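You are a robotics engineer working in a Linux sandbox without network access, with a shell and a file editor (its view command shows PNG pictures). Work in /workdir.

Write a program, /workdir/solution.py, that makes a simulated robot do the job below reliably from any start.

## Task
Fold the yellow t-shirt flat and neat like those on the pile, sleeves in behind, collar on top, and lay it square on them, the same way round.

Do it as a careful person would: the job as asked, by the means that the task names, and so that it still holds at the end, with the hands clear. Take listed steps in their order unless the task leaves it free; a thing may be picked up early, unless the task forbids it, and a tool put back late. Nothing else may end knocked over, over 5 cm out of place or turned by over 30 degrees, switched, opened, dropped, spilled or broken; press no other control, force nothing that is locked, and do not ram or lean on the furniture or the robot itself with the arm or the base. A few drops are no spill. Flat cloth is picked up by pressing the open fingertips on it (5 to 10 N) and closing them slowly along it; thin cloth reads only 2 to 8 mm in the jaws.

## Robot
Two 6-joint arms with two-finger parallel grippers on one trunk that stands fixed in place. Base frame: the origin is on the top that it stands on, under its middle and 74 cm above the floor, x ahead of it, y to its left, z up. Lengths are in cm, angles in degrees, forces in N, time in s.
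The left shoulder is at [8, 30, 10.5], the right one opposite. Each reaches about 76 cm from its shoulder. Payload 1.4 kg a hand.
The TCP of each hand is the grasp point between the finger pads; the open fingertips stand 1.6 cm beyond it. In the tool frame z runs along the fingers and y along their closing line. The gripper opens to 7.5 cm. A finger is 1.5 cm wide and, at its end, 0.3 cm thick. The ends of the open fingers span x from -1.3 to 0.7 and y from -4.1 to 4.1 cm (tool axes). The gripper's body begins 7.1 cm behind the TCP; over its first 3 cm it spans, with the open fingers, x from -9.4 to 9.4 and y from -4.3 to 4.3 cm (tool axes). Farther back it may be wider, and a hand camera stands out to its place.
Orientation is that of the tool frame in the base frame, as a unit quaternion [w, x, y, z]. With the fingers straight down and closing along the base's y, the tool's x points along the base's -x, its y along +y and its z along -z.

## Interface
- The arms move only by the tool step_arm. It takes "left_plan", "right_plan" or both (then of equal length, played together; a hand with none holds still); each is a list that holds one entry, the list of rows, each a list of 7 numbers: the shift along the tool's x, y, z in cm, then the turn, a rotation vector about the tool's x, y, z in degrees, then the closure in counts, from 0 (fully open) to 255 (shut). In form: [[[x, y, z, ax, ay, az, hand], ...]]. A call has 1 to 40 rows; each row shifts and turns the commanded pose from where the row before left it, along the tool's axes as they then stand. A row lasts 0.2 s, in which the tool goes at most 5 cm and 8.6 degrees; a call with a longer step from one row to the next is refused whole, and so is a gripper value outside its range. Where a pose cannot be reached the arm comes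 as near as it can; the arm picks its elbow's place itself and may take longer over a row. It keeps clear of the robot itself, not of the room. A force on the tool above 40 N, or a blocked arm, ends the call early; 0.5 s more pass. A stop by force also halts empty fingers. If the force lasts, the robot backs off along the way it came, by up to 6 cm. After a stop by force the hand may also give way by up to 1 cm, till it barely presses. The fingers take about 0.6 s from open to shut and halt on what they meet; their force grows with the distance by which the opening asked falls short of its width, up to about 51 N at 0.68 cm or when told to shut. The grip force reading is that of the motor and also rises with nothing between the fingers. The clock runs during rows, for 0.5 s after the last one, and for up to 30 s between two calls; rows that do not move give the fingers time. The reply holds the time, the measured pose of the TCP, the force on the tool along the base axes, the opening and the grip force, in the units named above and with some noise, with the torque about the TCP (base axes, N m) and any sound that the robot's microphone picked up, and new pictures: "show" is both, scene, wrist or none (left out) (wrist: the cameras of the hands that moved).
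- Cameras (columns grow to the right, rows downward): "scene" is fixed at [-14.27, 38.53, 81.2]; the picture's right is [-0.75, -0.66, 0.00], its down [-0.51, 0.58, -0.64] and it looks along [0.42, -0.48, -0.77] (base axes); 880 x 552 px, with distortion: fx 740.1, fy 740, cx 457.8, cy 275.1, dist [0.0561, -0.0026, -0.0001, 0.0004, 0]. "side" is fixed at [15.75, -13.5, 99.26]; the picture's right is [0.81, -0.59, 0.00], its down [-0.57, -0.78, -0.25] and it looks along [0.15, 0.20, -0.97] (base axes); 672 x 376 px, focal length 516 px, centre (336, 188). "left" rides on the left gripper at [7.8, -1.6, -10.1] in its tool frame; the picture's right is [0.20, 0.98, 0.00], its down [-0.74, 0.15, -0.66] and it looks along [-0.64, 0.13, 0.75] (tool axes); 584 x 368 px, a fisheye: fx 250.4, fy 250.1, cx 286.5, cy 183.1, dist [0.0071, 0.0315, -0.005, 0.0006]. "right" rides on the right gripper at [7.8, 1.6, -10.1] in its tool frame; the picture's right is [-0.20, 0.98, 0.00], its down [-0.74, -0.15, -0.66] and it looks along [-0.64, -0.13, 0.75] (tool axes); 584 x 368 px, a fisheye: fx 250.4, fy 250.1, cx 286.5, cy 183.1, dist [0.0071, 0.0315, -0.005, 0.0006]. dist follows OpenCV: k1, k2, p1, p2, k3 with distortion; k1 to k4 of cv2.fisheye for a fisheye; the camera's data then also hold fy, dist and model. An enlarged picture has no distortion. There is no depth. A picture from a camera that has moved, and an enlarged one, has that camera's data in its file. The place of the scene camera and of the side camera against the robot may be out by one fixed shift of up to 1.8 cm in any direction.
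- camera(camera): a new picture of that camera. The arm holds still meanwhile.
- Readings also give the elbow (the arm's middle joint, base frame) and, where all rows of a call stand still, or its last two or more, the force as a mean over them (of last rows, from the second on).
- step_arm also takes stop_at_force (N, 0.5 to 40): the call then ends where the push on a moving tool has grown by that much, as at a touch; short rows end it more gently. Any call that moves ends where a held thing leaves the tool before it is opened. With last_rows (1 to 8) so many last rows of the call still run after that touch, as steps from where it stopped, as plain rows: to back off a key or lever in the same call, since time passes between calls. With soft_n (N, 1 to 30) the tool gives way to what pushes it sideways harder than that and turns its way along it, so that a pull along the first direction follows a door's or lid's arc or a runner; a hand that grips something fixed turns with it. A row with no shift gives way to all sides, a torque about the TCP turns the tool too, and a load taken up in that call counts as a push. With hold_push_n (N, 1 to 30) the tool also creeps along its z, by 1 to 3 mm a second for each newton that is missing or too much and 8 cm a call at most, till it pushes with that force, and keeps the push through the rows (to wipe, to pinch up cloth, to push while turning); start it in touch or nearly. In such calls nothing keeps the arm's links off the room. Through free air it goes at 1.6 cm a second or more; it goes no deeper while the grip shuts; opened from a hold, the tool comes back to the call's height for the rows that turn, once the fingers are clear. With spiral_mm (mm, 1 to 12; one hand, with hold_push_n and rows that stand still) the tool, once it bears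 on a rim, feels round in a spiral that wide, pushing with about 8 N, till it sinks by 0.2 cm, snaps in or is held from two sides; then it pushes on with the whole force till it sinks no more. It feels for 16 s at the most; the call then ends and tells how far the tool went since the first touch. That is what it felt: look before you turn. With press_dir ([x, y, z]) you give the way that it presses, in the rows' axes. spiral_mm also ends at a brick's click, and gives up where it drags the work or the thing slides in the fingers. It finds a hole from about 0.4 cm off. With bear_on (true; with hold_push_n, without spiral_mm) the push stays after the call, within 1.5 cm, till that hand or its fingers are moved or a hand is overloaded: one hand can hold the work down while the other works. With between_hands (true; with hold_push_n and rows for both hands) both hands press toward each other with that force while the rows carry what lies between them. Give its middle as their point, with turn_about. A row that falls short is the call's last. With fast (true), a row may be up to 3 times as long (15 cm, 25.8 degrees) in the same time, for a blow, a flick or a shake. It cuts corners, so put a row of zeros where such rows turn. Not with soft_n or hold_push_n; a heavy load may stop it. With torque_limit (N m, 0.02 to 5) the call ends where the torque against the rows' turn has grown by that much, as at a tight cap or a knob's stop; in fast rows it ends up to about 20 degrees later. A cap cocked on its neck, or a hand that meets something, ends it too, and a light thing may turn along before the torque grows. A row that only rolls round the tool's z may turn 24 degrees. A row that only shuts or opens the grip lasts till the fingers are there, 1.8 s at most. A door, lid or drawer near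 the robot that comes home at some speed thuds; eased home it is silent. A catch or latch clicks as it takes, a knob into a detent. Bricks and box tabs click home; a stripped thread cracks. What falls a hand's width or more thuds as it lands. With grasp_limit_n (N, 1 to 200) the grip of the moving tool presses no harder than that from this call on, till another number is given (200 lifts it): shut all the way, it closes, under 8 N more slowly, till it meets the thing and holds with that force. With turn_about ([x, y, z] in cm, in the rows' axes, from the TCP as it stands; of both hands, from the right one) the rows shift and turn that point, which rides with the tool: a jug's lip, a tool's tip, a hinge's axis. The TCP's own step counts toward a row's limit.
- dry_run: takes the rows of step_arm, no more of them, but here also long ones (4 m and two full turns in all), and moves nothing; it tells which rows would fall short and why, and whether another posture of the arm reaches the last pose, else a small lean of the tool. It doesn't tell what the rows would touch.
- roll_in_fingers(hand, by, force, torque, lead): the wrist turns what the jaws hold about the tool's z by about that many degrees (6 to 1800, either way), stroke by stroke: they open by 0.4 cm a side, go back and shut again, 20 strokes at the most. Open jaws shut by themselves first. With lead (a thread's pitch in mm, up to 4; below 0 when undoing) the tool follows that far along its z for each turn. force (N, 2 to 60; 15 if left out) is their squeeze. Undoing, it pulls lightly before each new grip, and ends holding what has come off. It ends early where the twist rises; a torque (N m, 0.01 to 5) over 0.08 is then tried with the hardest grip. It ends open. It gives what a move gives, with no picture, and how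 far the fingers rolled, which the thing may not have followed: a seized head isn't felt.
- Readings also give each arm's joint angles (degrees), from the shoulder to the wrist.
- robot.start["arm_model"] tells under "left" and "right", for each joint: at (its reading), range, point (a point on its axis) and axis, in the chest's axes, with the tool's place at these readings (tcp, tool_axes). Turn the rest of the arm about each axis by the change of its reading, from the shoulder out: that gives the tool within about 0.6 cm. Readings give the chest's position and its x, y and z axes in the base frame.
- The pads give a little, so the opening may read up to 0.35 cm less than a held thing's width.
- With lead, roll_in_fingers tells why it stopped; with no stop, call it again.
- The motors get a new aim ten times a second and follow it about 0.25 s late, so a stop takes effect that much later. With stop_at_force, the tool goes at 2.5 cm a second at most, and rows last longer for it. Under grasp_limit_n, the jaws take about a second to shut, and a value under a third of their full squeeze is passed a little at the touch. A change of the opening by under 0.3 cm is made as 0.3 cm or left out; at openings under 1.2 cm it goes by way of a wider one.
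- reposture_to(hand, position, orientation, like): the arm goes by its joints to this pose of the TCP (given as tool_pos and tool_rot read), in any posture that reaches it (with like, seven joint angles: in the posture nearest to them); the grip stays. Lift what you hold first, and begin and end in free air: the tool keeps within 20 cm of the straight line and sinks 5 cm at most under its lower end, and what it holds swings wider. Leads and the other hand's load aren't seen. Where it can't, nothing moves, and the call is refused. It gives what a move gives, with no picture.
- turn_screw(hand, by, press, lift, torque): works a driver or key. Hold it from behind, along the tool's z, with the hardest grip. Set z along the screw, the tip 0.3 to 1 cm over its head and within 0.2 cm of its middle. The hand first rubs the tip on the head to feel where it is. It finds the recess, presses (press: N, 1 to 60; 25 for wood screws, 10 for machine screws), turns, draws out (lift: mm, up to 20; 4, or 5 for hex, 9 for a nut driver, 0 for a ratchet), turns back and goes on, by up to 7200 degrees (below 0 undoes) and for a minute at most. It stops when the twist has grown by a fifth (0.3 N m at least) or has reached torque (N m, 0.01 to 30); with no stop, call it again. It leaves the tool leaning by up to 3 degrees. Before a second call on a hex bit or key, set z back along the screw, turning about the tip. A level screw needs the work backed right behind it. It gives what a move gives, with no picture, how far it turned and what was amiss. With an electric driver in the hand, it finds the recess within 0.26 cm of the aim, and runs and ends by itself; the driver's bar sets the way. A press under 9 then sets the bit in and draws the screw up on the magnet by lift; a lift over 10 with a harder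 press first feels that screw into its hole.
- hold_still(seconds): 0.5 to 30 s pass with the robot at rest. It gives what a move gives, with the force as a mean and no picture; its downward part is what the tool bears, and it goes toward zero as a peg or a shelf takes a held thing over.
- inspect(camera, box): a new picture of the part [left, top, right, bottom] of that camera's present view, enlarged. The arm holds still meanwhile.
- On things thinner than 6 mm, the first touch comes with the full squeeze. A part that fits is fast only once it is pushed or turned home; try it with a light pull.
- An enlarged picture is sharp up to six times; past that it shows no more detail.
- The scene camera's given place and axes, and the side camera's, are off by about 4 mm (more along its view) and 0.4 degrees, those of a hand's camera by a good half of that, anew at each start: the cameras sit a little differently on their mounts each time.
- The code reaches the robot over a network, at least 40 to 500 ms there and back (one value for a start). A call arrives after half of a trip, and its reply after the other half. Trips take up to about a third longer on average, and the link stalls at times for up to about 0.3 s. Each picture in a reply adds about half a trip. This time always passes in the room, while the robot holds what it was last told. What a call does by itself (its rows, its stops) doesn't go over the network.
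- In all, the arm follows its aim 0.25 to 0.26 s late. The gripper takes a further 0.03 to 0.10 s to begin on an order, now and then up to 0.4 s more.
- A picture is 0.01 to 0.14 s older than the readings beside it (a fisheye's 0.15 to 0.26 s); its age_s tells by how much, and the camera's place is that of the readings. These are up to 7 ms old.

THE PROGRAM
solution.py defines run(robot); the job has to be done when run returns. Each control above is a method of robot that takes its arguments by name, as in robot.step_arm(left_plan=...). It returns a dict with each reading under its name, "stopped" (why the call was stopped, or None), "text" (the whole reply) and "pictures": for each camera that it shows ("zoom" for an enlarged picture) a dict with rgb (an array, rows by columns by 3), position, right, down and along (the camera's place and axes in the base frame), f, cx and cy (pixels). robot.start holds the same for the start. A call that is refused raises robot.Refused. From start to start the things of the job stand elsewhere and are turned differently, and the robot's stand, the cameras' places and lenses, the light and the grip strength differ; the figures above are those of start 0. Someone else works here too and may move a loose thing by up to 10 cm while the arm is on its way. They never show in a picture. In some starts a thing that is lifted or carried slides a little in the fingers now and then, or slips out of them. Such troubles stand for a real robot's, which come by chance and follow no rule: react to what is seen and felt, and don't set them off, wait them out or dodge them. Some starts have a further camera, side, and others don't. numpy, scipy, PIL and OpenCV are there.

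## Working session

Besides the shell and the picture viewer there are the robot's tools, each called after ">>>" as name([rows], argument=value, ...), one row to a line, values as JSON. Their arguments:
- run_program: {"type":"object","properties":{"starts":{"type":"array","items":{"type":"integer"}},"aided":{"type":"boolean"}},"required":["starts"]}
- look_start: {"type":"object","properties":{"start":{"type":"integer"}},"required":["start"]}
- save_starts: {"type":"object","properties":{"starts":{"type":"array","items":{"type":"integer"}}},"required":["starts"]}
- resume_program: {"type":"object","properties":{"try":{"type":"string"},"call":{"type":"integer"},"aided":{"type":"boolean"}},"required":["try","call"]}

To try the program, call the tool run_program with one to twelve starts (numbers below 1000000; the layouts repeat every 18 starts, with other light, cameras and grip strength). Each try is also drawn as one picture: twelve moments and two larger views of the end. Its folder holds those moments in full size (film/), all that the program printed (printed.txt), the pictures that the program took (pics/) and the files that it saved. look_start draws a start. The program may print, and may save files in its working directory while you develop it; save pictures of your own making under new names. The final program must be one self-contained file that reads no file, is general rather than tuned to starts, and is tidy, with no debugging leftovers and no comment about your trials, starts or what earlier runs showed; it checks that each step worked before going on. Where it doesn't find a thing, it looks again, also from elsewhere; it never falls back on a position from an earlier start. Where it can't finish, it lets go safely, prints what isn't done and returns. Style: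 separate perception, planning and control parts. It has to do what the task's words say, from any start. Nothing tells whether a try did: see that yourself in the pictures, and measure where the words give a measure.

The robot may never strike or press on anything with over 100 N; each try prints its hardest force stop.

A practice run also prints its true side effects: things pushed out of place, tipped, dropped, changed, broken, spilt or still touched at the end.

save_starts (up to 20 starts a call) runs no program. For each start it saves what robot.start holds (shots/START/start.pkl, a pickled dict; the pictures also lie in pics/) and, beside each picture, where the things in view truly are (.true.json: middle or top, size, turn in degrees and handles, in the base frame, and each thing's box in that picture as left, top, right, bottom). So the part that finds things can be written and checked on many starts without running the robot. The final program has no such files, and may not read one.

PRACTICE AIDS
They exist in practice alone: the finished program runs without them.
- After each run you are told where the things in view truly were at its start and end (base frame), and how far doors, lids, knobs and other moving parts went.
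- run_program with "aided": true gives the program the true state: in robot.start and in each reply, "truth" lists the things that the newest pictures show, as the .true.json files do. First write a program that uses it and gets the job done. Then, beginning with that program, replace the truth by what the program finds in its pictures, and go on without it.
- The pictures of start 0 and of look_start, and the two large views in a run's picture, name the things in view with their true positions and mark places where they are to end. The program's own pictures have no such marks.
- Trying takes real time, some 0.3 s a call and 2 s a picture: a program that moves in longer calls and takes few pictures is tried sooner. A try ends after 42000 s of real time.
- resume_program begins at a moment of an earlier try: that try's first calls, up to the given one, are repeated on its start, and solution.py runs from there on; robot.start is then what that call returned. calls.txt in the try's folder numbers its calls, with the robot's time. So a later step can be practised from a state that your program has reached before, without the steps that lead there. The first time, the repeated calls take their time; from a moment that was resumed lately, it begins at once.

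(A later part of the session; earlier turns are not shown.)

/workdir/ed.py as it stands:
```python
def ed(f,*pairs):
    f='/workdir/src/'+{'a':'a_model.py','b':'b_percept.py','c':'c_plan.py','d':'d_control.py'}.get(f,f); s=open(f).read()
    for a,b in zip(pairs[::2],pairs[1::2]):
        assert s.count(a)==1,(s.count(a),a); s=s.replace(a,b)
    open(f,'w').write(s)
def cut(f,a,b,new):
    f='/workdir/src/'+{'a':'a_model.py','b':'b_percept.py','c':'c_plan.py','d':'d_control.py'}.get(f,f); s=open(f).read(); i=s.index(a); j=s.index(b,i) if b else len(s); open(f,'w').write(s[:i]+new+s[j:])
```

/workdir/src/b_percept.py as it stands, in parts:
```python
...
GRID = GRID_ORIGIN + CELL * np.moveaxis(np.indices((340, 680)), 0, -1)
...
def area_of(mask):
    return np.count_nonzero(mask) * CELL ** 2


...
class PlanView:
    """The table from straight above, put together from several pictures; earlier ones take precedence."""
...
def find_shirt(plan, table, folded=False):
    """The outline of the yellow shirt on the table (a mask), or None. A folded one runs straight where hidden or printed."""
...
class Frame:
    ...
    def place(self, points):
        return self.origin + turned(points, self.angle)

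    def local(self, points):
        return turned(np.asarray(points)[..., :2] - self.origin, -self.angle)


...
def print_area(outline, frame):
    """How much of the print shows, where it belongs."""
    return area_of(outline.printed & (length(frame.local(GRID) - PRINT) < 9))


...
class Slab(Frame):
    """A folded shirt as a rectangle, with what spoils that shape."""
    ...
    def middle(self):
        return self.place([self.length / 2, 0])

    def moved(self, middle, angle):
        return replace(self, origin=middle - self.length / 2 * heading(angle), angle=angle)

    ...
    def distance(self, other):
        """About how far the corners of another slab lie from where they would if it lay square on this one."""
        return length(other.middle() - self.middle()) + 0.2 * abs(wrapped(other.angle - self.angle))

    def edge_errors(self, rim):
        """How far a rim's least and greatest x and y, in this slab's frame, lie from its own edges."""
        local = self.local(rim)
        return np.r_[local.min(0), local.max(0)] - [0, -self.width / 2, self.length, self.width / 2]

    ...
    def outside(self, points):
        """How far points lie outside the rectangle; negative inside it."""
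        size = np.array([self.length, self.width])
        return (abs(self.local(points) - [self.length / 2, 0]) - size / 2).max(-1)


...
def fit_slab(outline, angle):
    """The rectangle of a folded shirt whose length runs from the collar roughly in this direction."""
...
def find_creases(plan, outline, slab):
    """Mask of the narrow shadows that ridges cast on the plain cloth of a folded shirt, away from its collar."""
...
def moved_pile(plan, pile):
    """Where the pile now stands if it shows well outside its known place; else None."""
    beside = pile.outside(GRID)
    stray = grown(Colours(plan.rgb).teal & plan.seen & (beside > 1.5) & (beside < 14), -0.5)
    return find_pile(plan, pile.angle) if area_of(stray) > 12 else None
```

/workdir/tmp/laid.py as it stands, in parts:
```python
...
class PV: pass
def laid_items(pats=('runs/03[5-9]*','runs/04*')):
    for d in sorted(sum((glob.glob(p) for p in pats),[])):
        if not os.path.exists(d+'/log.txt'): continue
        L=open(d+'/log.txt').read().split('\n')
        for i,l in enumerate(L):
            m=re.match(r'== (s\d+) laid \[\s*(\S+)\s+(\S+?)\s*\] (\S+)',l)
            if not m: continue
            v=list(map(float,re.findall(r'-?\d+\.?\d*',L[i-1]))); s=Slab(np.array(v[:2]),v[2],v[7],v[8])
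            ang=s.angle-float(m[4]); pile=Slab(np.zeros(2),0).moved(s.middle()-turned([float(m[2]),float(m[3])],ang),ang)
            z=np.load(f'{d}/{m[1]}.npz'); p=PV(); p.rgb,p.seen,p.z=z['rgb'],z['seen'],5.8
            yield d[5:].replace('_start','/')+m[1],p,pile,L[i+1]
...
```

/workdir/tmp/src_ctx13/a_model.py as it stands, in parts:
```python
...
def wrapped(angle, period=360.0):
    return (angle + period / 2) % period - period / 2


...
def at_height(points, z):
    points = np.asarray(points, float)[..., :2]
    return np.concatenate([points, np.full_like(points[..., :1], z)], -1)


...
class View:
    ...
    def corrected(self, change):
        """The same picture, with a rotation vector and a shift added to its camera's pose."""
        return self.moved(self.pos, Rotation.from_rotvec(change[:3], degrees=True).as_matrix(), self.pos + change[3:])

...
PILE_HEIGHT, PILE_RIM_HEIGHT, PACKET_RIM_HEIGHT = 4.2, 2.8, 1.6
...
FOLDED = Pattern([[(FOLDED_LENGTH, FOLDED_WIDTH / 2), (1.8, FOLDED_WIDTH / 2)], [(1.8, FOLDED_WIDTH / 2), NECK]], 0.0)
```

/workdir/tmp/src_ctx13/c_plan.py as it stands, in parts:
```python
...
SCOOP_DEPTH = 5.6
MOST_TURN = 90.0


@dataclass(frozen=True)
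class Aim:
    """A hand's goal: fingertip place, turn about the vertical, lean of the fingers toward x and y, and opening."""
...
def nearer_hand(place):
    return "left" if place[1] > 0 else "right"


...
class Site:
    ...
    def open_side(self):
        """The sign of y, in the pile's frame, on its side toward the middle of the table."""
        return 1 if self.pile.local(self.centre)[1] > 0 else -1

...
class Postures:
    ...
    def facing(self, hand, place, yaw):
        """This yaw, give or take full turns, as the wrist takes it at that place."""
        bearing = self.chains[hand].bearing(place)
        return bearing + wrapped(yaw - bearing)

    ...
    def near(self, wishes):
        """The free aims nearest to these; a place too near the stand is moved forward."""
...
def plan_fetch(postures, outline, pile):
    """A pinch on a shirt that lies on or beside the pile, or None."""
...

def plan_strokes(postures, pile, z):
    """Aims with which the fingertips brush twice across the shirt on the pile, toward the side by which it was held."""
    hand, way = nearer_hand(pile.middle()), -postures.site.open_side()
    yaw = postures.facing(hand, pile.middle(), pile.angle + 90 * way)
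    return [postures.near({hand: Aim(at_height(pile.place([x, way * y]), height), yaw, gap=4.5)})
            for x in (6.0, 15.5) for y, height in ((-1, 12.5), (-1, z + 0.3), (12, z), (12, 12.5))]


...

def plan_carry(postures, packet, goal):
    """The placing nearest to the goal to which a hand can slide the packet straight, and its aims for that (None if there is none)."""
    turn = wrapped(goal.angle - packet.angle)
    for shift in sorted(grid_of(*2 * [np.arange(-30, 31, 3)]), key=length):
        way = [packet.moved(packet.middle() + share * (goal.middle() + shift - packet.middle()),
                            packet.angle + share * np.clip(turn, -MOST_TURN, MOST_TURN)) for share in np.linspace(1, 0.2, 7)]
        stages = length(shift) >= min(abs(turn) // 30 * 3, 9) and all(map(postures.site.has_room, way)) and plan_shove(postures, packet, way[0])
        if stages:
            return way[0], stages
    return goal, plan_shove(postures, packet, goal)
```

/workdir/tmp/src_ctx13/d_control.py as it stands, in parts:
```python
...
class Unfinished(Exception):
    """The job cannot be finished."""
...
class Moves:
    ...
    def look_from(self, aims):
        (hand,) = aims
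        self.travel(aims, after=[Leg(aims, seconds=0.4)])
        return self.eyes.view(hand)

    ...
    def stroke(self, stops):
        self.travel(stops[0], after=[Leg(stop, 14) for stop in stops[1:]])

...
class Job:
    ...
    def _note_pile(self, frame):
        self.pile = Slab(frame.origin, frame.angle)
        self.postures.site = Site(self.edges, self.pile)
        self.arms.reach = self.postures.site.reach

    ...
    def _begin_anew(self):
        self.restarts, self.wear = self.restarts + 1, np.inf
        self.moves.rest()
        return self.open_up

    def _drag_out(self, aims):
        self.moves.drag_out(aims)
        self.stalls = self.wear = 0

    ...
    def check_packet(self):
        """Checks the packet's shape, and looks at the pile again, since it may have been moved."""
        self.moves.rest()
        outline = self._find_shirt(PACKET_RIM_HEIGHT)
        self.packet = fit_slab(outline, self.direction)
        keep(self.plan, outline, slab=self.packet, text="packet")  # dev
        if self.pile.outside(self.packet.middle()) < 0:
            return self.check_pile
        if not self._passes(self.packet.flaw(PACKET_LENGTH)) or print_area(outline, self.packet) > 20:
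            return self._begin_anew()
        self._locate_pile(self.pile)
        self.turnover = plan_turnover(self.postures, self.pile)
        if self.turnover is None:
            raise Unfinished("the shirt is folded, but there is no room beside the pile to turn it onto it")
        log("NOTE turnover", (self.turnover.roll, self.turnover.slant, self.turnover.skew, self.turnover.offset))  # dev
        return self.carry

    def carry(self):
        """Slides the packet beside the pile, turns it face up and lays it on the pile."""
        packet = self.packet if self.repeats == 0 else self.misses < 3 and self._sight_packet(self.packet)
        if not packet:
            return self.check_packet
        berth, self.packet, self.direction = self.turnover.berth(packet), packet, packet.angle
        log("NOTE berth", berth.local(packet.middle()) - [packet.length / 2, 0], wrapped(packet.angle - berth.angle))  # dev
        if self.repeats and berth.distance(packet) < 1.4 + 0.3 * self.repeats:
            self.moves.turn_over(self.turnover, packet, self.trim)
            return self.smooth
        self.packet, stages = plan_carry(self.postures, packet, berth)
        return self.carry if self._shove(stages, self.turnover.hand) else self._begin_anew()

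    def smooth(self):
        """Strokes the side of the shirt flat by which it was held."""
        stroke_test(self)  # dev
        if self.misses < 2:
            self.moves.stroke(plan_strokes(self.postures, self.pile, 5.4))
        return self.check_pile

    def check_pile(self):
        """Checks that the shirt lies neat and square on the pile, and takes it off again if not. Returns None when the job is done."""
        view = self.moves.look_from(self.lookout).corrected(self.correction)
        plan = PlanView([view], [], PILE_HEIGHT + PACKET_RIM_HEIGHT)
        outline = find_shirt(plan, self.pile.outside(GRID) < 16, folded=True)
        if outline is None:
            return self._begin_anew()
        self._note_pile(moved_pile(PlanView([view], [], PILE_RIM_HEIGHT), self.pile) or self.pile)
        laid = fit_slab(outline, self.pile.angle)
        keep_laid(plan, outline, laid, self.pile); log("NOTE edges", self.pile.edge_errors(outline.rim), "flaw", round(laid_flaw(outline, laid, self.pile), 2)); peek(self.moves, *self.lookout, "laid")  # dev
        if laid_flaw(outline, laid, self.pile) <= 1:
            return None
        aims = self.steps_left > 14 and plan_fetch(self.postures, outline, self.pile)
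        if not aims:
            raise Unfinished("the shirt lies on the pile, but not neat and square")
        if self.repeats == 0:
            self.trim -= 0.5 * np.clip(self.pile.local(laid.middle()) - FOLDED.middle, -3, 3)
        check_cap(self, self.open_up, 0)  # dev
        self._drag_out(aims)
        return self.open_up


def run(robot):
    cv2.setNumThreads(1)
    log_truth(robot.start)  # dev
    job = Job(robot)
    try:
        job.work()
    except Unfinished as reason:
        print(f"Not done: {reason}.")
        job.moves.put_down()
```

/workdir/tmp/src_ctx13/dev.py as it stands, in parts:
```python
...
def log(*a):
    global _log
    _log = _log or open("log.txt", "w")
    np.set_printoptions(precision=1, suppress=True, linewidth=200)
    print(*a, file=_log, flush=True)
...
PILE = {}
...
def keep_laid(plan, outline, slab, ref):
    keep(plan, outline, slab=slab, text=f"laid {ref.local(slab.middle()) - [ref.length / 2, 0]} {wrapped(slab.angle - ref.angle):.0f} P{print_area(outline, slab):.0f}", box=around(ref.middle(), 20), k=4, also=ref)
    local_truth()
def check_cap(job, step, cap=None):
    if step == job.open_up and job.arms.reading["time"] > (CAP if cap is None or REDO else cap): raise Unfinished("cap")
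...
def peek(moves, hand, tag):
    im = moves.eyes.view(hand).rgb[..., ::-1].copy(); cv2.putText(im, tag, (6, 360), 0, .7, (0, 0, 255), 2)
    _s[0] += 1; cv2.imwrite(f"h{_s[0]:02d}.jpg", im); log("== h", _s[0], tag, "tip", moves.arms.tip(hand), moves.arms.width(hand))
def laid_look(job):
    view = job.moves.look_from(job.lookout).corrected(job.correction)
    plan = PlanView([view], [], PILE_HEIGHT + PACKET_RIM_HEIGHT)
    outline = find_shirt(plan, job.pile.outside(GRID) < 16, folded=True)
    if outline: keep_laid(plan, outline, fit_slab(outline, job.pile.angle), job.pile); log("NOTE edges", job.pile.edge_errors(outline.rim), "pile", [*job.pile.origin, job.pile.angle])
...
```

View /workdir/tmp/a.jpg

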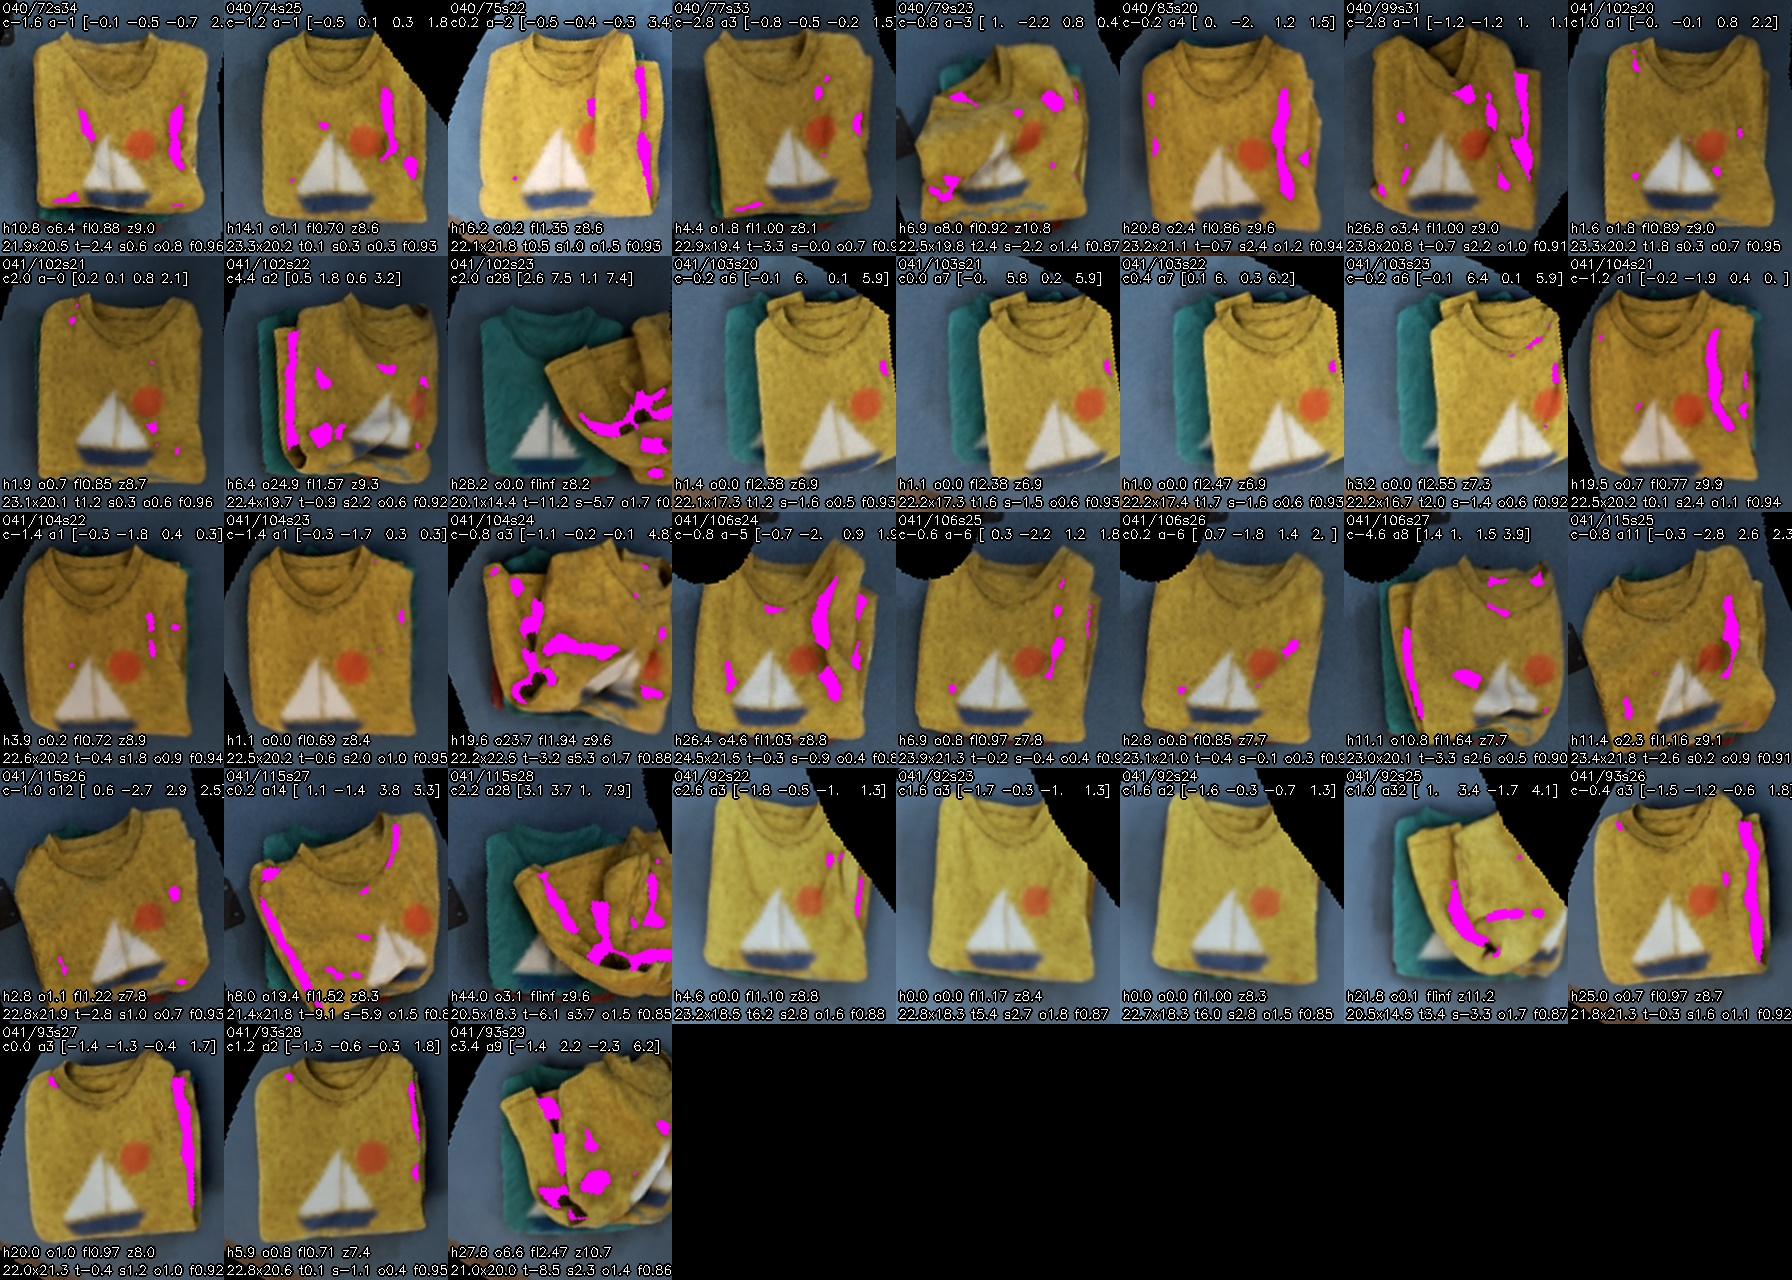

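```bash
cd /workdir && cat > tmp/e2.py <<'EOF'
from ed import *
cut('c','def plan_strokes(','def plan_carry(','''def plan_strokes(postures, creases, earlier):
    """Aims with which the fingertips brush twice across the shirt on the pile, toward the side by which it was held.

    Each round is lower than the earlier ones, and so more likely to drag the shirt: there are none unless the creases call for it."""
    pile, way = postures.site.pile, -postures.site.open_side()
    hand, held, z = nearer_hand(pile.middle()), way * pile.local(GRID)[..., 1] > -1, 7.1 - 0.33 * earlier
    if earlier > 3 or area_of(creases & held) < 3 + 2 * earlier or area_of(creases & ~held) > MOST_CREASES:
        return []
    yaw = postures.facing(hand, pile.middle(), pile.angle + 90 * way)
    return [postures.near({hand: Aim(at_height(pile.place([x, way * y]), height), yaw, gap=4.5)})
            for x in (6.0, 15.5) for y, height in ((0, 12.5), (0, z + 0.4), (12, z), (12, 12.5))]


def laid_flaw(outline, creases, laid, pile):
    """The worst fault of the shirt on the pile, as a multiple of what is allowed."""
    faults = [*pile.edge_errors(outline.rim), laid.length - pile.length, laid.width - pile.width,
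              laid.overhang, 1 - laid.fill, laid.collar, wrapped(laid.angle - pile.angle), area_of(creases)]
    return (np.abs(faults) / (6 * [2.5] + [1.5, 0.12, 2.8, 10.0, MOST_CREASES])).max() if print_area(outline, laid) > 8 else np.inf


''')
ed('c','MOST_TURN = 90.0\n','MOST_TURN = 90.0\nMOST_CREASES = 11.0\n')
cut('d','    def smooth(self):','def run(robot)','''    def check_pile(self):
        """Smooths the shirt on the pile, checks that it lies neat and square, and takes it off again if not. None ends the job."""
        view = self.moves.look_from(self.lookout).corrected(self.correction)
        plan = PlanView([view], [], PILE_HEIGHT + PACKET_RIM_HEIGHT)
        outline = find_shirt(plan, self.pile.outside(GRID) < 16, folded=True)
        if outline is None:
            return self._begin_anew()
        self._note_pile(moved_pile(PlanView([view], [], PILE_RIM_HEIGHT), self.pile) or self.pile)
        laid = fit_slab(outline, self.pile.angle)
        creases = find_creases(plan, outline, laid)
        flaw = laid_flaw(outline, creases, laid, self.pile)
        keep_laid(plan, outline, laid, self.pile); log("NOTE edges", self.pile.edge_errors(outline.rim), "creases", area_of(creases), "flaw", round(flaw, 2)); peek(self.moves, *self.lookout, "laid")  # dev
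        strokes = self.pile.distance(laid) < 5 and plan_strokes(self.postures, creases, self.repeats)
        if strokes:
            self.moves.stroke(strokes)
            return self.check_pile
        if flaw <= 1:
            return None
        aims = self.steps_left > 14 and plan_fetch(self.postures, outline, self.pile)
        if not aims:
            raise Unfinished("the shirt lies on the pile, but not neat and square")
        if self.misses == 0:
            self.trim -= 0.5 * np.clip(self.pile.local(laid.middle()) - FOLDED.middle, -3, 3)
        check_cap(self, self.open_up, 0)  # dev
        self._drag_out(aims)
        return self.open_up


''')
ed('d','return self.smooth','return self.check_pile')
cut('dev.py','def laid_look(job):',None,'')
EOF
PYTHONPATH=. python tmp/e2.py && python build.py && cat tmp/t5.py && time python tmp/t5.py 1 2>&1 | tail -30
```

```text
exec(open('devlib.py').read())
rng=np.random.default_rng(1)
for i in (map(int,sys.argv[2:]) if len(sys.argv)>2 else range(18)):
    pile0,site,P=layout(i)
    for k in range(int(sys.argv[1])):
        d=(rng.uniform(-1.5,1.5,2)+[-0.5,0.6],rng.uniform(-1,5)) if k else (np.array([-1.0,0.3]),1)
        pile=pile0.moved(pile0.middle()+d[0],pile0.angle+d[1]); P.site=Site(json.load(open(f'tmp/edges{i}.json')),pile)
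        t0=time.time(); T=plan_turnover(P,pile)
        if T is None: print(i,'NONE'); continue
        b=T.berth(pile); c,a1,a2=T.arc(b)
        def f(a):
            R=orient(P.chains[T.hand],a.vector()[None])[0][0]; z=turned(R[:2,2],-pile.angle)
            return f"{(pile.local(a.pos)[1]*T.way):.0f}/{np.degrees(np.arctan2(z[1]*T.way,-R[2,2])):.0f}"
        print(i,'roll',T.roll,'sl',T.slant,'sk',T.skew,'off',T.offset,'c',round(c),'|',*map(f,a1),'|',*map(f,a2),f' {time.time()-t0:.0f}s')
0 roll 1 sl 45 sk 0 off 0.0 c 5 | -22/47 -17/-10 -16/-10 -13/-5 | -9/-10 -4/-10 1/-17 4/-17 6/-15 13/-5 13/5  4s
1 roll 1 sl 40 sk 30 off 0.0 c 1 | -22/22 -17/10 -16/10 -13/-5 | -8/-20 -4/-35 1/-50 4/-60 6/-60 13/-40 13/-25  4s
2 roll 1 sl 45 sk -10 off 6.0 c 6 | -22/2 -17/10 -16/5 -13/-0 | -8/-0 -3/-5 1/-9 4/-10 6/-7 13/1 13/10  4s
3 roll 1 sl 45 sk 20 off 0.0 c 2 | -22/22 -17/10 -16/10 -13/-5 | -8/-20 -3/-35 1/-45 4/-44 6/-39 13/-25 13/-10  4s
4 roll 1 sl 45 sk 0 off 4.5 c 5 | -22/22 -17/5 -13/-10 -13/-5 | -9/-10 -3/-10 1/-17 4/-19 6/-15 13/-9 13/5  4s
5 roll 1 sl 45 sk -10 off 9.0 c 6 | -22/67 -17/10 -15/10 -13/0 | -9/-5 -4/-5 1/-10 4/-12 6/-10 13/0 13/10  4s
6 roll 1 sl 45 sk 10 off 0.0 c 3 | -22/22 -17/10 -17/10 -13/-5 | -9/-20 -4/-30 1/-34 4/-33 6/-29 13/-19 13/-5  4s
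7 roll 1 sl 45 sk 10 off 19.5 c 10 | -23/57 -14/0 -13/1 -9/13 -9/11 | -8/9 -3/-7 1/-15 4/-18 6/-15 13/-9 13/1  4s
8 roll 1 sl 45 sk 20 off 0.0 c 2 | -22/22 -17/10 -17/10 -13/-5 | -9/-20 -4/-35 1/-50 4/-45 6/-44 13/-29 13/-15  4s
9 roll -1 sl 45 sk 0 off -18.0 c 6 | -23/52 -15/0 -13/13 -11/16 -10/10 | -9/0 -4/-10 1/-15 4/-17 6/-15 13/-9 13/5  4s
10 roll 1 sl 45 sk 10 off 0.0 c 3 | -22/22 -17/10 -16/10 -13/-5 | -8/-20 -3/-25 1/-33 4/-33 6/-29 13/-19 13/-5  3s
11 roll 1 sl 30 sk 10 off 0.0 c 3 | -22/22 -17/10 -17/10 -13/-5 | -9/-20 -4/-35 1/-50 4/-49 6/-44 13/-30 13/-10  4s
12 roll 1 sl 45 sk -10 off 1.5 c 6 | -22/57 -17/0 -17/-5 -13/0 | -9/0 -3/-5 1/-9 4/-10 6/-7 13/1 13/15  4s
13 roll 1 sl 30 sk 30 off 0.0 c 4 | -22/22 -17/10 -16/10 -13/-5 | -8/-20 -3/-30 1/-30 4/-75 6/-70 13/-55 13/-30  4s
14 roll 1 sl 45 sk 10 off 0.0 c 4 | -22/22 -17/40 -16/40 -13/-15 | -8/-20 -3/-25 1/-29 4/-29 6/-25 13/-15 13/-5  4s
15 roll 1 sl 45 sk 10 off 0.0 c 3 | -22/22 -17/10 -17/10 -13/-5 | -9/-20 -4/-25 1/-30 4/-30 6/-28 13/-18 13/-5  4s
16 roll 1 sl 40 sk 20 off 0.0 c 3 | -22/22 -17/10 -17/10 -13/-5 | -9/-20 -4/-35 1/-49 4/-45 6/-43 13/-29 13/-15  4s
17 roll 1 sl 45 sk 20 off 0.0 c 2 | -22/22 -17/10 -16/10 -13/-5 | -9/-20 -4/-35 1/-39 4/-39 6/-34 13/-20 13/-10  4s
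real	1m11.576s
user	1m11.311s
sys	0m0.452s
```

```bash
cd /workdir && for r in 040_start79 041_start115 040_start99; do echo "#### $r"; sed -n '/NOTE turnover/,$p' runs/$r/log.txt | sed -n '/NOTE packet/,/ON PILE/p' | cut -c1-230 | grep -v picture | head -50; grep "NOTE turnover" runs/$r/log.txt; done
```

```text
#### 040_start79
NOTE packet [np.float64(12.920178153303498), np.float64(28.253442954557904), np.float64(-22.88682000111436), np.float64(22.460280976252374), np.float64(18.895870713931227), 1]
== h 1 before tip [19.7 15.8  5.5] 7.49
t=225.2 rows 4 sim 1.5 real 1 
    left aim [ 19.7  15.3   4.1 -22.9  17.5  41.5   7.5] err [ 0.1  0.2 -0.1] w 7.49 F [-1.9, 2.6, 0.3]
t=226.2 rows 2 sim 1.0 real 1 
    left aim [ 19.7  15.3   3.5 -22.9  17.5  41.5   7.5] err [0.  0.2 0.4] w 7.49 F [-0.8, 1.3, 0.8]
t=227.2 rows 2 sim 1.0 real 1 
    left aim [ 19.7  15.3   2.9 -22.9  17.5  41.5   7.5] err [0.1 0.  0.5] w 7.49 F [0.1, 0.4, 1.7]
t=228.1 rows 2 sim 0.9 real 1 
    left aim [ 19.7  15.3   2.3 -22.9  17.5  41.5   7.5] err [ 0.2 -0.1  0.5] w 7.49 F [-0.5, -0.2, 1.3]
t=229.1 rows 2 sim 1.0 real 1 
    left aim [ 19.7  15.3   1.7 -22.9  17.5  41.5   7.5] err [ 0.2 -0.1  1. ] w 7.49 F [-1.0, -1.6, 5.2]
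t=230.2 rows 2 sim 1.1 real 1 
    left aim [ 19.7  15.3   1.1 -22.9  17.5  41.5   7.5] err [ 0.2 -0.1  1.6] w 7.49 F [-1.0, -4.7, 9.7]
NOTE z0 0.1950578262791905
t=234.2 rows 17 sim 4.0 real 47 
    left aim [ 22.1  21.2   2.  -22.9  17.5  41.5   0. ] err [ 0.3  0.4 -0.1] w 0.78 F [0.0, 3.1, -0.1]
      truth [[18.8, 34.1, 1.3], [16.2, 24.5, 2.1], [23.1, 30.6, 1.0], [20.4, 24.6, 0.9]] neck [13.7, 29.6, 0.2] open 0.27 top 5.9
== h 2 shut tip [22.4 21.6  1.9] 0.78
t=238.6 rows 18 sim 4.4 real 95 
    left aim [  8.6  43.9  11.  -22.  -18.5   7.5   0. ] err [ 0.7  0.3 -0.1] w 0.74 F [1.9, 0.3, -0.2]
      truth [[11.4, 41.6, 2.8], [3.5, 43.9, 11.4], [9.7, 40.5, 4.2], [6.9, 42.7, 8.6]] neck [7.7, 40.8, 3.5] open 0.13 top 15.8
      truth [[11.4, 41.6, 2.8], [3.5, 44.0, 11.4], [9.7, 40.6, 4.2], [6.9, 42.8, 8.6]] neck [7.7, 40.9, 3.5] open 0.13 top 15.8
== h 3 stands tip [ 9.3 44.2 10.9] 0.74
t=241.3 rows 10 sim 2.7 real 78 
    left aim [ 15.4  55.2   6.1 -22.   -7.5 -18.5   0. ] err [-0.2 -0.6  0.1] w 0.74 F [-0.4, -3.3, 0.3]
      truth pile [14.2, 51.8, 3.1] 68.0
      truth [[9.6, 43.2, 1.9], [8.7, 57.3, 5.4], [11.6, 46.7, 5.5], [11.9, 52.0, 5.4]] neck [5.9, 46.7, 4.3] open 0.21 top 12.1
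      truth [[9.6, 43.1, 1.9], [8.7, 57.3, 5.5], [11.6, 46.7, 5.5], [11.9, 52.0, 5.4]] neck [5.9, 46.7, 4.3] open 0.2 top 12.2
== h 4 down tip [15.2 54.6  6.2] 0.74
t=244.0 rows 10 sim 2.7 real 49 
    left aim [ 18.7  63.5  13.  -22.    0.    0.    3. ] err [ 0.4 -0.1 -0.7] w 2.96 F [-1.0, -2.5, -0.9]
      truth [[9.4, 43.2, 1.8], [9.5, 58.3, 4.4], [11.5, 46.8, 5.4], [12.0, 52.3, 5.8]] neck [5.7, 48.7, 4.3] open 0.27 top 10.8
STEP check_pile 244.0
t=246.8 rows 10 sim 2.8 real 2 
    left aim [ 27.1  49.2  28.6 114.8  30.   15.    0. ] err [-0.5  0.4  0.3] w 0.0 F [-0.2, 0.2, 2.1]
   slab [ 4.3 55.7] 334.9 laid [ 0.7 -0.3] -3 P34 22.4x19.8 tp2.4 sk-2.0 ov1.4 f0.87 c-0.8
== s23 laid [ 0.7 -0.3] -3 P34 []
   ON PILE [[10.2, -9.8], [4.7, 4.3], [10.8, -5.6], [9.2, -0.4], [4.7, -6.1]] {'centre': [15.6, 49.2, 5.8], 'corners': [[5.9, 44.5, 4.1], [19.4, 36.8, 5.4], [27.0, 54.6, 6.4], [6.8, 60.1, 4.7]], 'top_z': 10.8, 'lies_open': 0.27}
NOTE turnover (1, 45, 0, np.float64(18.0))
#### 041_start115
NOTE packet [np.float64(12.347441757272941), np.float64(28.231285541153465), np.float64(-20.84526015376674), np.float64(20.52604782093306), np.float64(19.676074761824246), 1]
== h 1 before tip [17.7 15.8  5.6] 7.5
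t=246.4 rows 4 sim 1.5 real 27 
    left aim [ 17.6  15.9   4.1 -20.8  16.   42.1   7.5] err [0.1 0.1 0.1] w 7.5 F [-1.3, 3.3, -0.6]
t=247.5 rows 2 sim 1.1 real 18 
    left aim [ 17.6  15.9   3.5 -20.8  16.   42.1   7.5] err [ 0.1 -0.   0.2] w 7.5 F [-0.7, 2.6, 0.3]
t=248.7 rows 2 sim 1.2 real 21 
    left aim [ 17.6  15.9   2.9 -20.8  16.   42.1   7.5] err [0.  0.  0.6] w 7.5 F [-0.6, 0.3, 0.8]
t=249.7 rows 2 sim 1.0 real 18 
    left aim [ 17.6  15.9   2.3 -20.8  16.   42.1   7.5] err [ 0.1 -0.3  0.7] w 7.5 F [-1.1, 0.4, 1.4]
t=250.7 rows 2 sim 1.0 real 16 
    left aim [ 17.6  15.9   1.7 -20.8  16.   42.1   7.5] err [ 0.1 -0.2  1.1] w 7.48 F [-0.6, -1.5, 4.4]
t=251.7 rows 2 sim 1.0 real 13 
    left aim [ 17.6  15.9   1.1 -20.8  16.   42.1   7.5] err [ 0.1 -0.2  1.6] w 7.46 F [-0.6, -2.5, 9.2]
NOTE z0 0.21140000507573858
t=256.0 rows 16 sim 4.3 real 81 
    left aim [ 19.5  21.    2.  -20.8  16.   42.1   0. ] err [0.1 0.3 0.1] w 0.82 F [0.3, 2.6, 0.3]
      truth [[14.9, 35.2, 0.9], [14.3, 25.0, 1.4], [22.1, 30.1, 1.0], [20.2, 22.8, 1.0]] neck [12.9, 28.7, 0.2] open 0.26 top 5.5
== h 2 shut tip [19.6 21.3  2.1] 0.82
t=260.7 rows 19 sim 4.7 real 111 
    left aim [  8.3  44.7  13.  -20.3 -15.   16.4   0. ] err [-0.2 -0.  -0.1] w 0.79 F [0.5, -1.1, -2.3]
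      truth pile [13.9, 50.6, 3.1] 64.0
      truth [[5.7, 43.0, 0.3], [1.8, 45.0, 12.4], [8.4, 40.6, 6.4], [7.7, 43.3, 10.1]] neck [2.3, 43.3, 6.8] open 0.13 top 17.6
      truth [[5.7, 43.0, 0.3], [1.9, 45.1, 12.4], [8.4, 40.6, 6.4], [7.7, 43.3, 10.0]] neck [2.3, 43.3, 6.8] open 0.13 top 17.6
== h 3 stands tip [ 8.2 44.6 12.9] 0.79
t=263.4 rows 10 sim 2.7 real 64 
    left aim [ 15.2  56.4   6.1 -22.1  -7.5 -18.5   0. ] err [-0.3 -0.4  0.2] w 0.79 F [-1.8, -4.4, -0.6]
      truth [[3.9, 44.8, 5.0], [8.4, 57.1, 4.9], [11.3, 47.7, 4.7], [13.6, 52.2, 5.1]] neck [5.3, 52.2, 4.3] open 0.24 top 11.7
== h 4 down tip [15.  56.   6.3] 0.79
t=266.1 rows 10 sim 2.7 real 39 
    left aim [ 18.6  64.7  13.  -22.1   1.9   4.6   3. ] err [ 0.1 -0.1  0.1] w 3.04 F [1.3, 2.9, 1.2]
      truth [[3.8, 44.7, 4.9], [8.5, 57.2, 4.9], [11.3, 47.7, 4.7], [13.6, 52.2, 5.1]] neck [5.3, 52.2, 4.4] open 0.3 top 9.1
STEP smooth 266.1
t=268.8 rows 10 sim 2.7 real 26 
    left aim [ 27.6  49.6  28.6 114.1  30.   15.    0. ] err [-0.2 -0.1  0.2] w 0.0 F [-0.6, 0.1, 2.3]
   slab [ 3.9 53.2] 349.2 laid [ 1.  -0.5] 11 P40 22.8x21.8 tp-2.5 sk-0.4 ov0.8 f0.90 c-1.2
== s25 laid [ 1.  -0.5] 11 P40 []
   ON PILE [[5.0, -9.7], [3.7, 3.6], [10.4, -3.7], [10.5, 1.3], [3.0, -2.3]] {'centre': [16.0, 49.7, 5.4], 'corners': [[4.3, 43.3, 3.3], [22.5, 37.9, 6.4], [27.3, 55.2, 5.2], [7.4, 61.1, 6.1]], 'top_z': 9.1, 'lies_open': 0.3}
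NOTE turnover (1, 45, 0, np.float64(16.5))
#### 040_start99
NOTE packet [np.float64(35.04419707475279), np.float64(-30.656182287927134), np.float64(187.30114306682225), np.float64(22.793808468981016), np.float64(18.835602858199827), 1]
== h 1 before tip [ 22.3 -23.2   5.3] 7.49
t=426.8 rows 4 sim 2.3 real 1 
    right aim [ 22.7 -22.9   4.1   3.2  -5.4 -45.6   7.5] err [-0.5 -0.3 -0.1] w 7.49 F [-2.5, -2.5, -0.2]
t=428.2 rows 2 sim 1.4 real 1 
    right aim [ 22.7 -22.9   3.5   3.2  -5.4 -45.6   7.5] err [-0.5 -0.2  0.1] w 7.49 F [-2.1, -0.8, -0.1]
t=429.5 rows 2 sim 1.3 real 1 
    right aim [ 22.7 -22.9   2.9   3.2  -5.4 -45.6   7.5] err [-0.4 -0.1  0.3] w 7.49 F [-1.2, -0.3, 0.1]
t=430.9 rows 2 sim 1.4 real 1 
    right aim [ 22.7 -22.9   2.3   3.2  -5.4 -45.6   7.5] err [-0.3 -0.1  0.6] w 7.49 F [-0.1, 0.3, 3.5]
t=432.2 rows 2 sim 1.3 real 1 
    right aim [ 22.7 -22.9   1.7   3.2  -5.4 -45.6   7.5] err [-0.3 -0.1  1.2] w 7.46 F [0.7, 2.6, 9.7]
t=433.6 rows 2 sim 1.4 real 1 
    right aim [ 22.7 -22.9   1.1   3.2  -5.4 -45.6   7.5] err [-0.2 -0.   1.8] w 7.46 F [1.6, 4.8, 12.7]
NOTE z0 0.39801330526361706
t=438.4 rows 17 sim 4.8 real 41 
    right aim [ 23.1 -29.2   2.    3.2  -5.4 -45.6   0. ] err [-0.4 -0.7  0. ] w 0.86 F [-0.7, -1.8, 0.2]
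      truth [[31.9, -37.0, 1.2], [30.8, -28.6, 2.5], [26.4, -38.5, 1.0], [26.7, -30.0, 1.5]] neck [35.3, -31.3, 0.2] open 0.27 top 5.7
== h 2 shut tip [ 22.7 -30.    2. ] 0.86
t=443.7 rows 18 sim 5.3 real 72 
    right aim [  2.9 -45.   11.    6.5 -29.8  -3.4   0. ] err [ 0.2 -0.2  0. ] w 0.81 F [1.8, -0.8, 1.2]
      truth [[11.4, -41.9, 4.1], [11.3, -45.2, 8.6], [6.4, -41.6, 2.9], [6.8, -44.8, 8.5]] neck [13.1, -44.6, 1.7] open 0.1 top 16.0
      truth [[11.3, -41.9, 4.1], [11.4, -45.1, 8.6], [6.3, -41.7, 3.0], [6.8, -44.8, 8.5]] neck [13.1, -44.6, 1.8] open 0.1 top 16.0
== h 3 stands tip [  3.1 -45.2  11. ] 0.81
t=447.3 rows 10 sim 3.6 real 51 
    right aim [  6.6 -59.6   6.3   8.2 -12.4  18.5   0. ] err [-0.3  0.2  0.3] w 0.78 F [-0.7, 4.6, 0.0]
      truth [[14.4, -51.1, 5.2], [15.0, -58.7, 6.7], [8.5, -50.4, 5.4], [10.6, -58.3, 5.5]] neck [16.2, -51.1, 4.3] open 0.21 top 12.4
      truth [[14.4, -51.1, 5.2], [15.0, -58.7, 6.8], [8.5, -50.4, 5.4], [10.6, -58.3, 5.5]] neck [16.2, -51.1, 4.3] open 0.21 top 12.4
== h 4 down tip [  6.3 -59.5   6.6] 0.78
t=450.8 rows 10 sim 3.5 real 36 
    right aim [  9.2 -68.4  13.    6.   -9.4  -6.    3. ] err [-0.3 -0.  -0.4] w 3.04 F [-0.3, -1.0, -0.5]
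      truth [[14.5, -51.0, 5.0], [15.1, -60.4, 4.9], [8.5, -50.2, 5.2], [10.7, -58.3, 5.7]] neck [16.6, -51.9, 4.4] open 0.29 top 9.0
STEP check_pile 450.8
t=453.9 rows 10 sim 3.1 real 2 
    right aim [  13.3  -54.3   29.4 -134.4   30.   -30.     0. ] err [-0.3 -0.6  0. ] w 0.0 F [0.8, -0.9, 2.3]
   slab [ 18.9 -54.5] 185.5 laid [-0.9 -0. ] -1 P33 23.3x20.8 tp-0.8 sk3.0 ov1.5 f0.87 c-2.8
== s31 laid [-0.9 -0. ] -1 P33 []
   ON PILE [[4.1, -3.5], [4.3, 5.9], [10.0, -4.8], [8.5, 3.5], [2.1, -2.4]] {'centre': [6.4, -55.4, 5.6], 'corners': [[14.9, -65.2, 4.3], [16.1, -45.0, 5.7], [-2.3, -46.6, 4.8], [-1.7, -65.1, 6.5]], 'top_z': 9.0, 'lies_open': 0.29
NOTE turnover (-1, 45, 10, np.float64(-19.5))
```

```bash
cd /workdir && cat shots/0/pics/*scene*.true.json | head -c 2500; echo; cat > tmp/q1.py <<'EOF'
exec(open('devlib.py').read())
import re,ast
for d in sorted(glob.glob('runs/03[5-9]*')+glob.glob('runs/04[01]*')):
    if not os.path.exists(d+'/log.txt'): continue
    L=open(d+'/log.txt').read().split('\n'); pk=st=None; k=0
    for i,l in enumerate(L):
        m=re.match(r'== s\d+ packet (.*) \[',l); pk=m[1] if m else pk
        m=re.match(r'== s\d+ strip (\S+)',l); st=m[1] if m else st
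        m=re.match(r'\s+truth pile (\[.*\]) (\S+)',l)
        if m: a=float(m[2])-90; pile=Slab(np.zeros(2),0).moved(np.array(eval(m[1])[:2]),a)
        m=re.match(r'== s\d+ laid (.*) \[',l)
        if m and 'ON PILE' in L[i+1]:
            k+=1
            if k>1: continue
            T=ast.literal_eval(L[i+1][L[i+1].index('{'):]); c=pile.local(np.array(T['corners'])); own=np.array(ast.literal_eval(L[i+1][11:L[i+1].index('{')]))
            print(d[5:].ljust(13),'strip',st,'pack',pk,'\n      laid',m[1],L[i+2][:40],'\n      true edges',pile.edge_errors(np.array(T['corners'])),'size',np.ptp(c,axis=0),'centre',pile.local(np.array(T['centre']))-FOLDED.middle,'neck',own[4],'hem',own[0],own[1])
EOF
python tmp/q1.py
```

```text
{"time_s": 0.0, "things": [{"name": "yellow t-shirt", "centre": [24.2, 17.5, 3.6], "corners": [[16.6, 24.2, 0.3], [17.3, 8.7, 0.2], [35.6, 13.2, 0.2], [27.5, 25.4, 1.1]], "top_z": 10.9, "own_corners": [[24.3, 18.5, 2.4], [23.5, 18.8, 0.1], [24.7, 12.7, 0.1], [17.4, 25.2, 0.1]], "lies_open": 0.18, "neck": [17.5, 15.3, 0.5], "box": [252, 358, 423, 526]}, {"name": "folded teal t-shirt", "centre": [24.0, 51.3, 3.1], "size": [18.9, 22.9, 2.1], "yaw": 87.0, "tilt": 0, "foot_top_z": [2.1, 4.2], "box": [38, 542, 92, 562]}, {"name": "folded red t-shirt", "centre": [24.2, 52.4, 1.0], "size": [18.9, 22.9, 2.1], "yaw": 85.0, "tilt": 0, "foot_top_z": [-0.2, 2.2]}]}
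035_start47   strip None pack None 
      laid [ 1.  -0.5] 0 P28  
      true edges [ 3.6 -0.3  0.3 -0.8] size [19.6 18.4] centre [2.6 0.1] neck [ 2.7 -1.1] hem [ 4.4 -4.8] [7.2 5.7]
036_start47   strip None pack None 
      laid [ 2.  -3.3] 8 P23 t=235.1 rows 14 sim 3.7 real 15  
      true edges [ 3.3 -2.   4.1 -2.1] size [23.7 18.8] centre [ 4.3 -2.6] neck [ 4.8 -6.3] hem [ 7.3 -8.3] [6.5 0.6]
037_start47   strip None pack None 
      laid [ 1.1 -1.5] 21 P39  
      true edges [1.5 1.4 2.3 5.1] size [23.7 22.6] centre [3.7 2.4] neck [5.2 4.6] hem [ 3.5 -2.5] [18.8  2.6]
038_start47   strip None pack None 
      laid [ 5.3 -3.1] 3 P18 t=229.9 rows 8 sim 2.6 real 2  
      true edges [ 7.4 -1.5  6.2 -4.6] size [21.7 15.8] centre [ 8.4 -3.4] neck [ 8.4 -5.6] hem [10.1 -8.6] [12.2  1. ]
039_start55   strip [] pack None 
      laid [1.2 0.2] -5 P34 t=236.7 rows 8 sim 3.0 real 2  
      true edges [ 3.8 -2.1  1.3 -0.5] size [20.3 20.5] centre [ 2.9 -1.7] neck [ 2.9 -1.6] hem [ 4.6 -6.7] [5.3 4.6]
039_start61   strip [] pack None 
      laid [ 1.3 -0.1] 20 P30 t=210.0 rows 9 sim 3.2 real 2  
      true edges [ 2.  -2.   2.4  0.6] size [23.4 21.6] centre [2.3 0.2] neck [ 5.5 -7.1] hem [ 7.9 -8.3] [2.8 3.7]
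040_start72   strip [] pack None 
      laid [-0.7  0.6] -1 P29 NOTE edges [-0.2 -0.5 -0.7  2.2] flaw 0. 
      true edges [ 1.5  0.5 -1.9  1.8] size [19.5 20.2] centre [0.3 0.9] neck [ 0.2 -0.5] hem [ 1.6 -3.9] [1.7 6.6]
040_start74   strip [] pack None 
      laid [-0.4  1. ] -1 P37 NOTE edges [-0.5  0.1  0.2  1.7] flaw 0. 
      true edges [ 2.9  1.3 -1.1  2.2] size [19.  19.8] centre [1.2 1.3] neck [0.9 1.3] hem [ 3.1 -2.2] [4.  6.1]
040_start75   strip [] pack None 
      laid [-0.7  1.5] -2 P11 NOTE edges [-0.5 -0.4 -0.2  3.4] flaw 1. 
      true edges [ 2.9 -0.1 -1.1  1.6] size [18.9 20.7] centre [1.  0.9] neck [1.1 0.7] hem [ 3.7 -2.9] [3.6 7.4]
040_start77   strip [] pack None 
      laid [-1.   0.8] 3 P34 NOTE edges [-0.8 -0.6 -0.2  1.4] flaw 1. 
      true edges [ 2.   0.3 -0.9  1.2] size [20.  19.9] centre [0.3 0.8] neck [ 0.2 -2.4] hem [ 3.3 -4.5] [2.7 7.2]
040_start79   strip [] pack None 
      laid [ 0.7 -0.3] -3 P34 NOTE edges [ 1.  -2.2  0.8  0.4] flaw 0. 
      true edges [ 1.5 -2.5 -0.6 -2.1] size [20.8 19.4] centre [ 2.3 -1.9] neck [ 4.7 -6.1] hem [10.2 -9.8] [4.7 4.3]
040_start83   strip [] pack None 
      laid [ 0.4 -0.4] 4 P18 NOTE edges [-0.1 -2.   1.   1.5] flaw 0. 
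      true edges [ 2.6 -0.8 -0.9  0.3] size [19.4 20. ] centre [1.9 0.1] neck [ 2.  -0.6] hem [ 2.7 -4.2] [5.4 3.2]
040_start99   strip [] pack None 
      laid [-0.9 -0. ] -1 P33 NOTE edges [-1.2 -1.2  1.   1.1] flaw 1. 
      true edges [ 2.   0.1 -1.4  1.3] size [19.5 20. ] centre [1.1 0.2] neck [ 2.1 -2.4] hem [ 4.1 -3.5] [4.3 5.9]
041_start102  strip [] pack None 
      laid [-0.   0.7] 1 P36 NOTE edges [-0.1 -0.1  0.7  2.3] pile [n 
      true edges [-0.2  1.1 -0.5  0.5] size [22.6 18.3] centre [1.4 1.2] neck [1.5 2.1] hem [ 4.5 -3.6] [3.6 6.2]
041_start103  strip [] pack None 
      laid [-2.8  5.3] 6 P13 NOTE edges [-0.1  5.9  0.1  5.9] pile [n 
      true edges [ 2.   6.5 -0.2  6. ] size [20.7 18.4] centre [1.3 6.5] neck [2.4 5.2] hem [0.4 1.3] [3.3 7.8]
041_start104  strip [] pack None 
      laid [-1.9 -1.1] 1 P16 NOTE edges [-0.2 -1.9  0.4  0. ] pile [n 
      true edges [ 2.5 -2.5 -0.4 -3.3] size [20.1 18.1] centre [ 1.6 -3.2] neck [ 2.1 -4.5] hem [  3.8 -10.2] [2.8 0.8]
041_start106  strip [] pack None 
      laid [-0.5 -0.1] -5 P35 NOTE edges [-0.7 -2.1  0.9  1.8] pile [n 
      true edges [ 2.4 -0.8  0.   1.6] size [20.6 21.3] centre [ 1.4 -0.1] neck [1.6 1.5] hem [ 2.7 -4.3] [4.2 6.9]
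041_start115  strip [] pack None 
      laid [ 1.  -0.5] 11 P40 NOTE edges [-0.4 -2.8  2.6  2.3] pile [n 
      true edges [ 1.  -1.3  1.8  0.6] size [23.7 20.8] centre [2.3 0.1] neck [ 3.  -2.3] hem [ 5.  -9.7] [3.7 3.6]
041_start92   strip [] pack None 
      laid [-2.  -0.1] 3 P36 NOTE edges [-1.7 -0.3 -1.1  1.4] pile [n 
      true edges [ 0.5 -0.3 -1.9  1.1] size [20.5 20.4] centre [ 0.3 -0.4] neck [ 0.8 -1.7] hem [ 1.7 -3.6] [1.9 4.1]
041_start93   strip [] pack None 
      laid [-1.4  0.2] 3 P15 NOTE edges [-1.6 -1.2 -0.7  1.8] pile [n 
      true edges [ 2.3 -1.1 -0.9  0.1] size [19.7 20. ] centre [ 0.5 -0.4] neck [ 0.9 -1.3] hem [ 3.  -7.1] [2.5 3.2]
```

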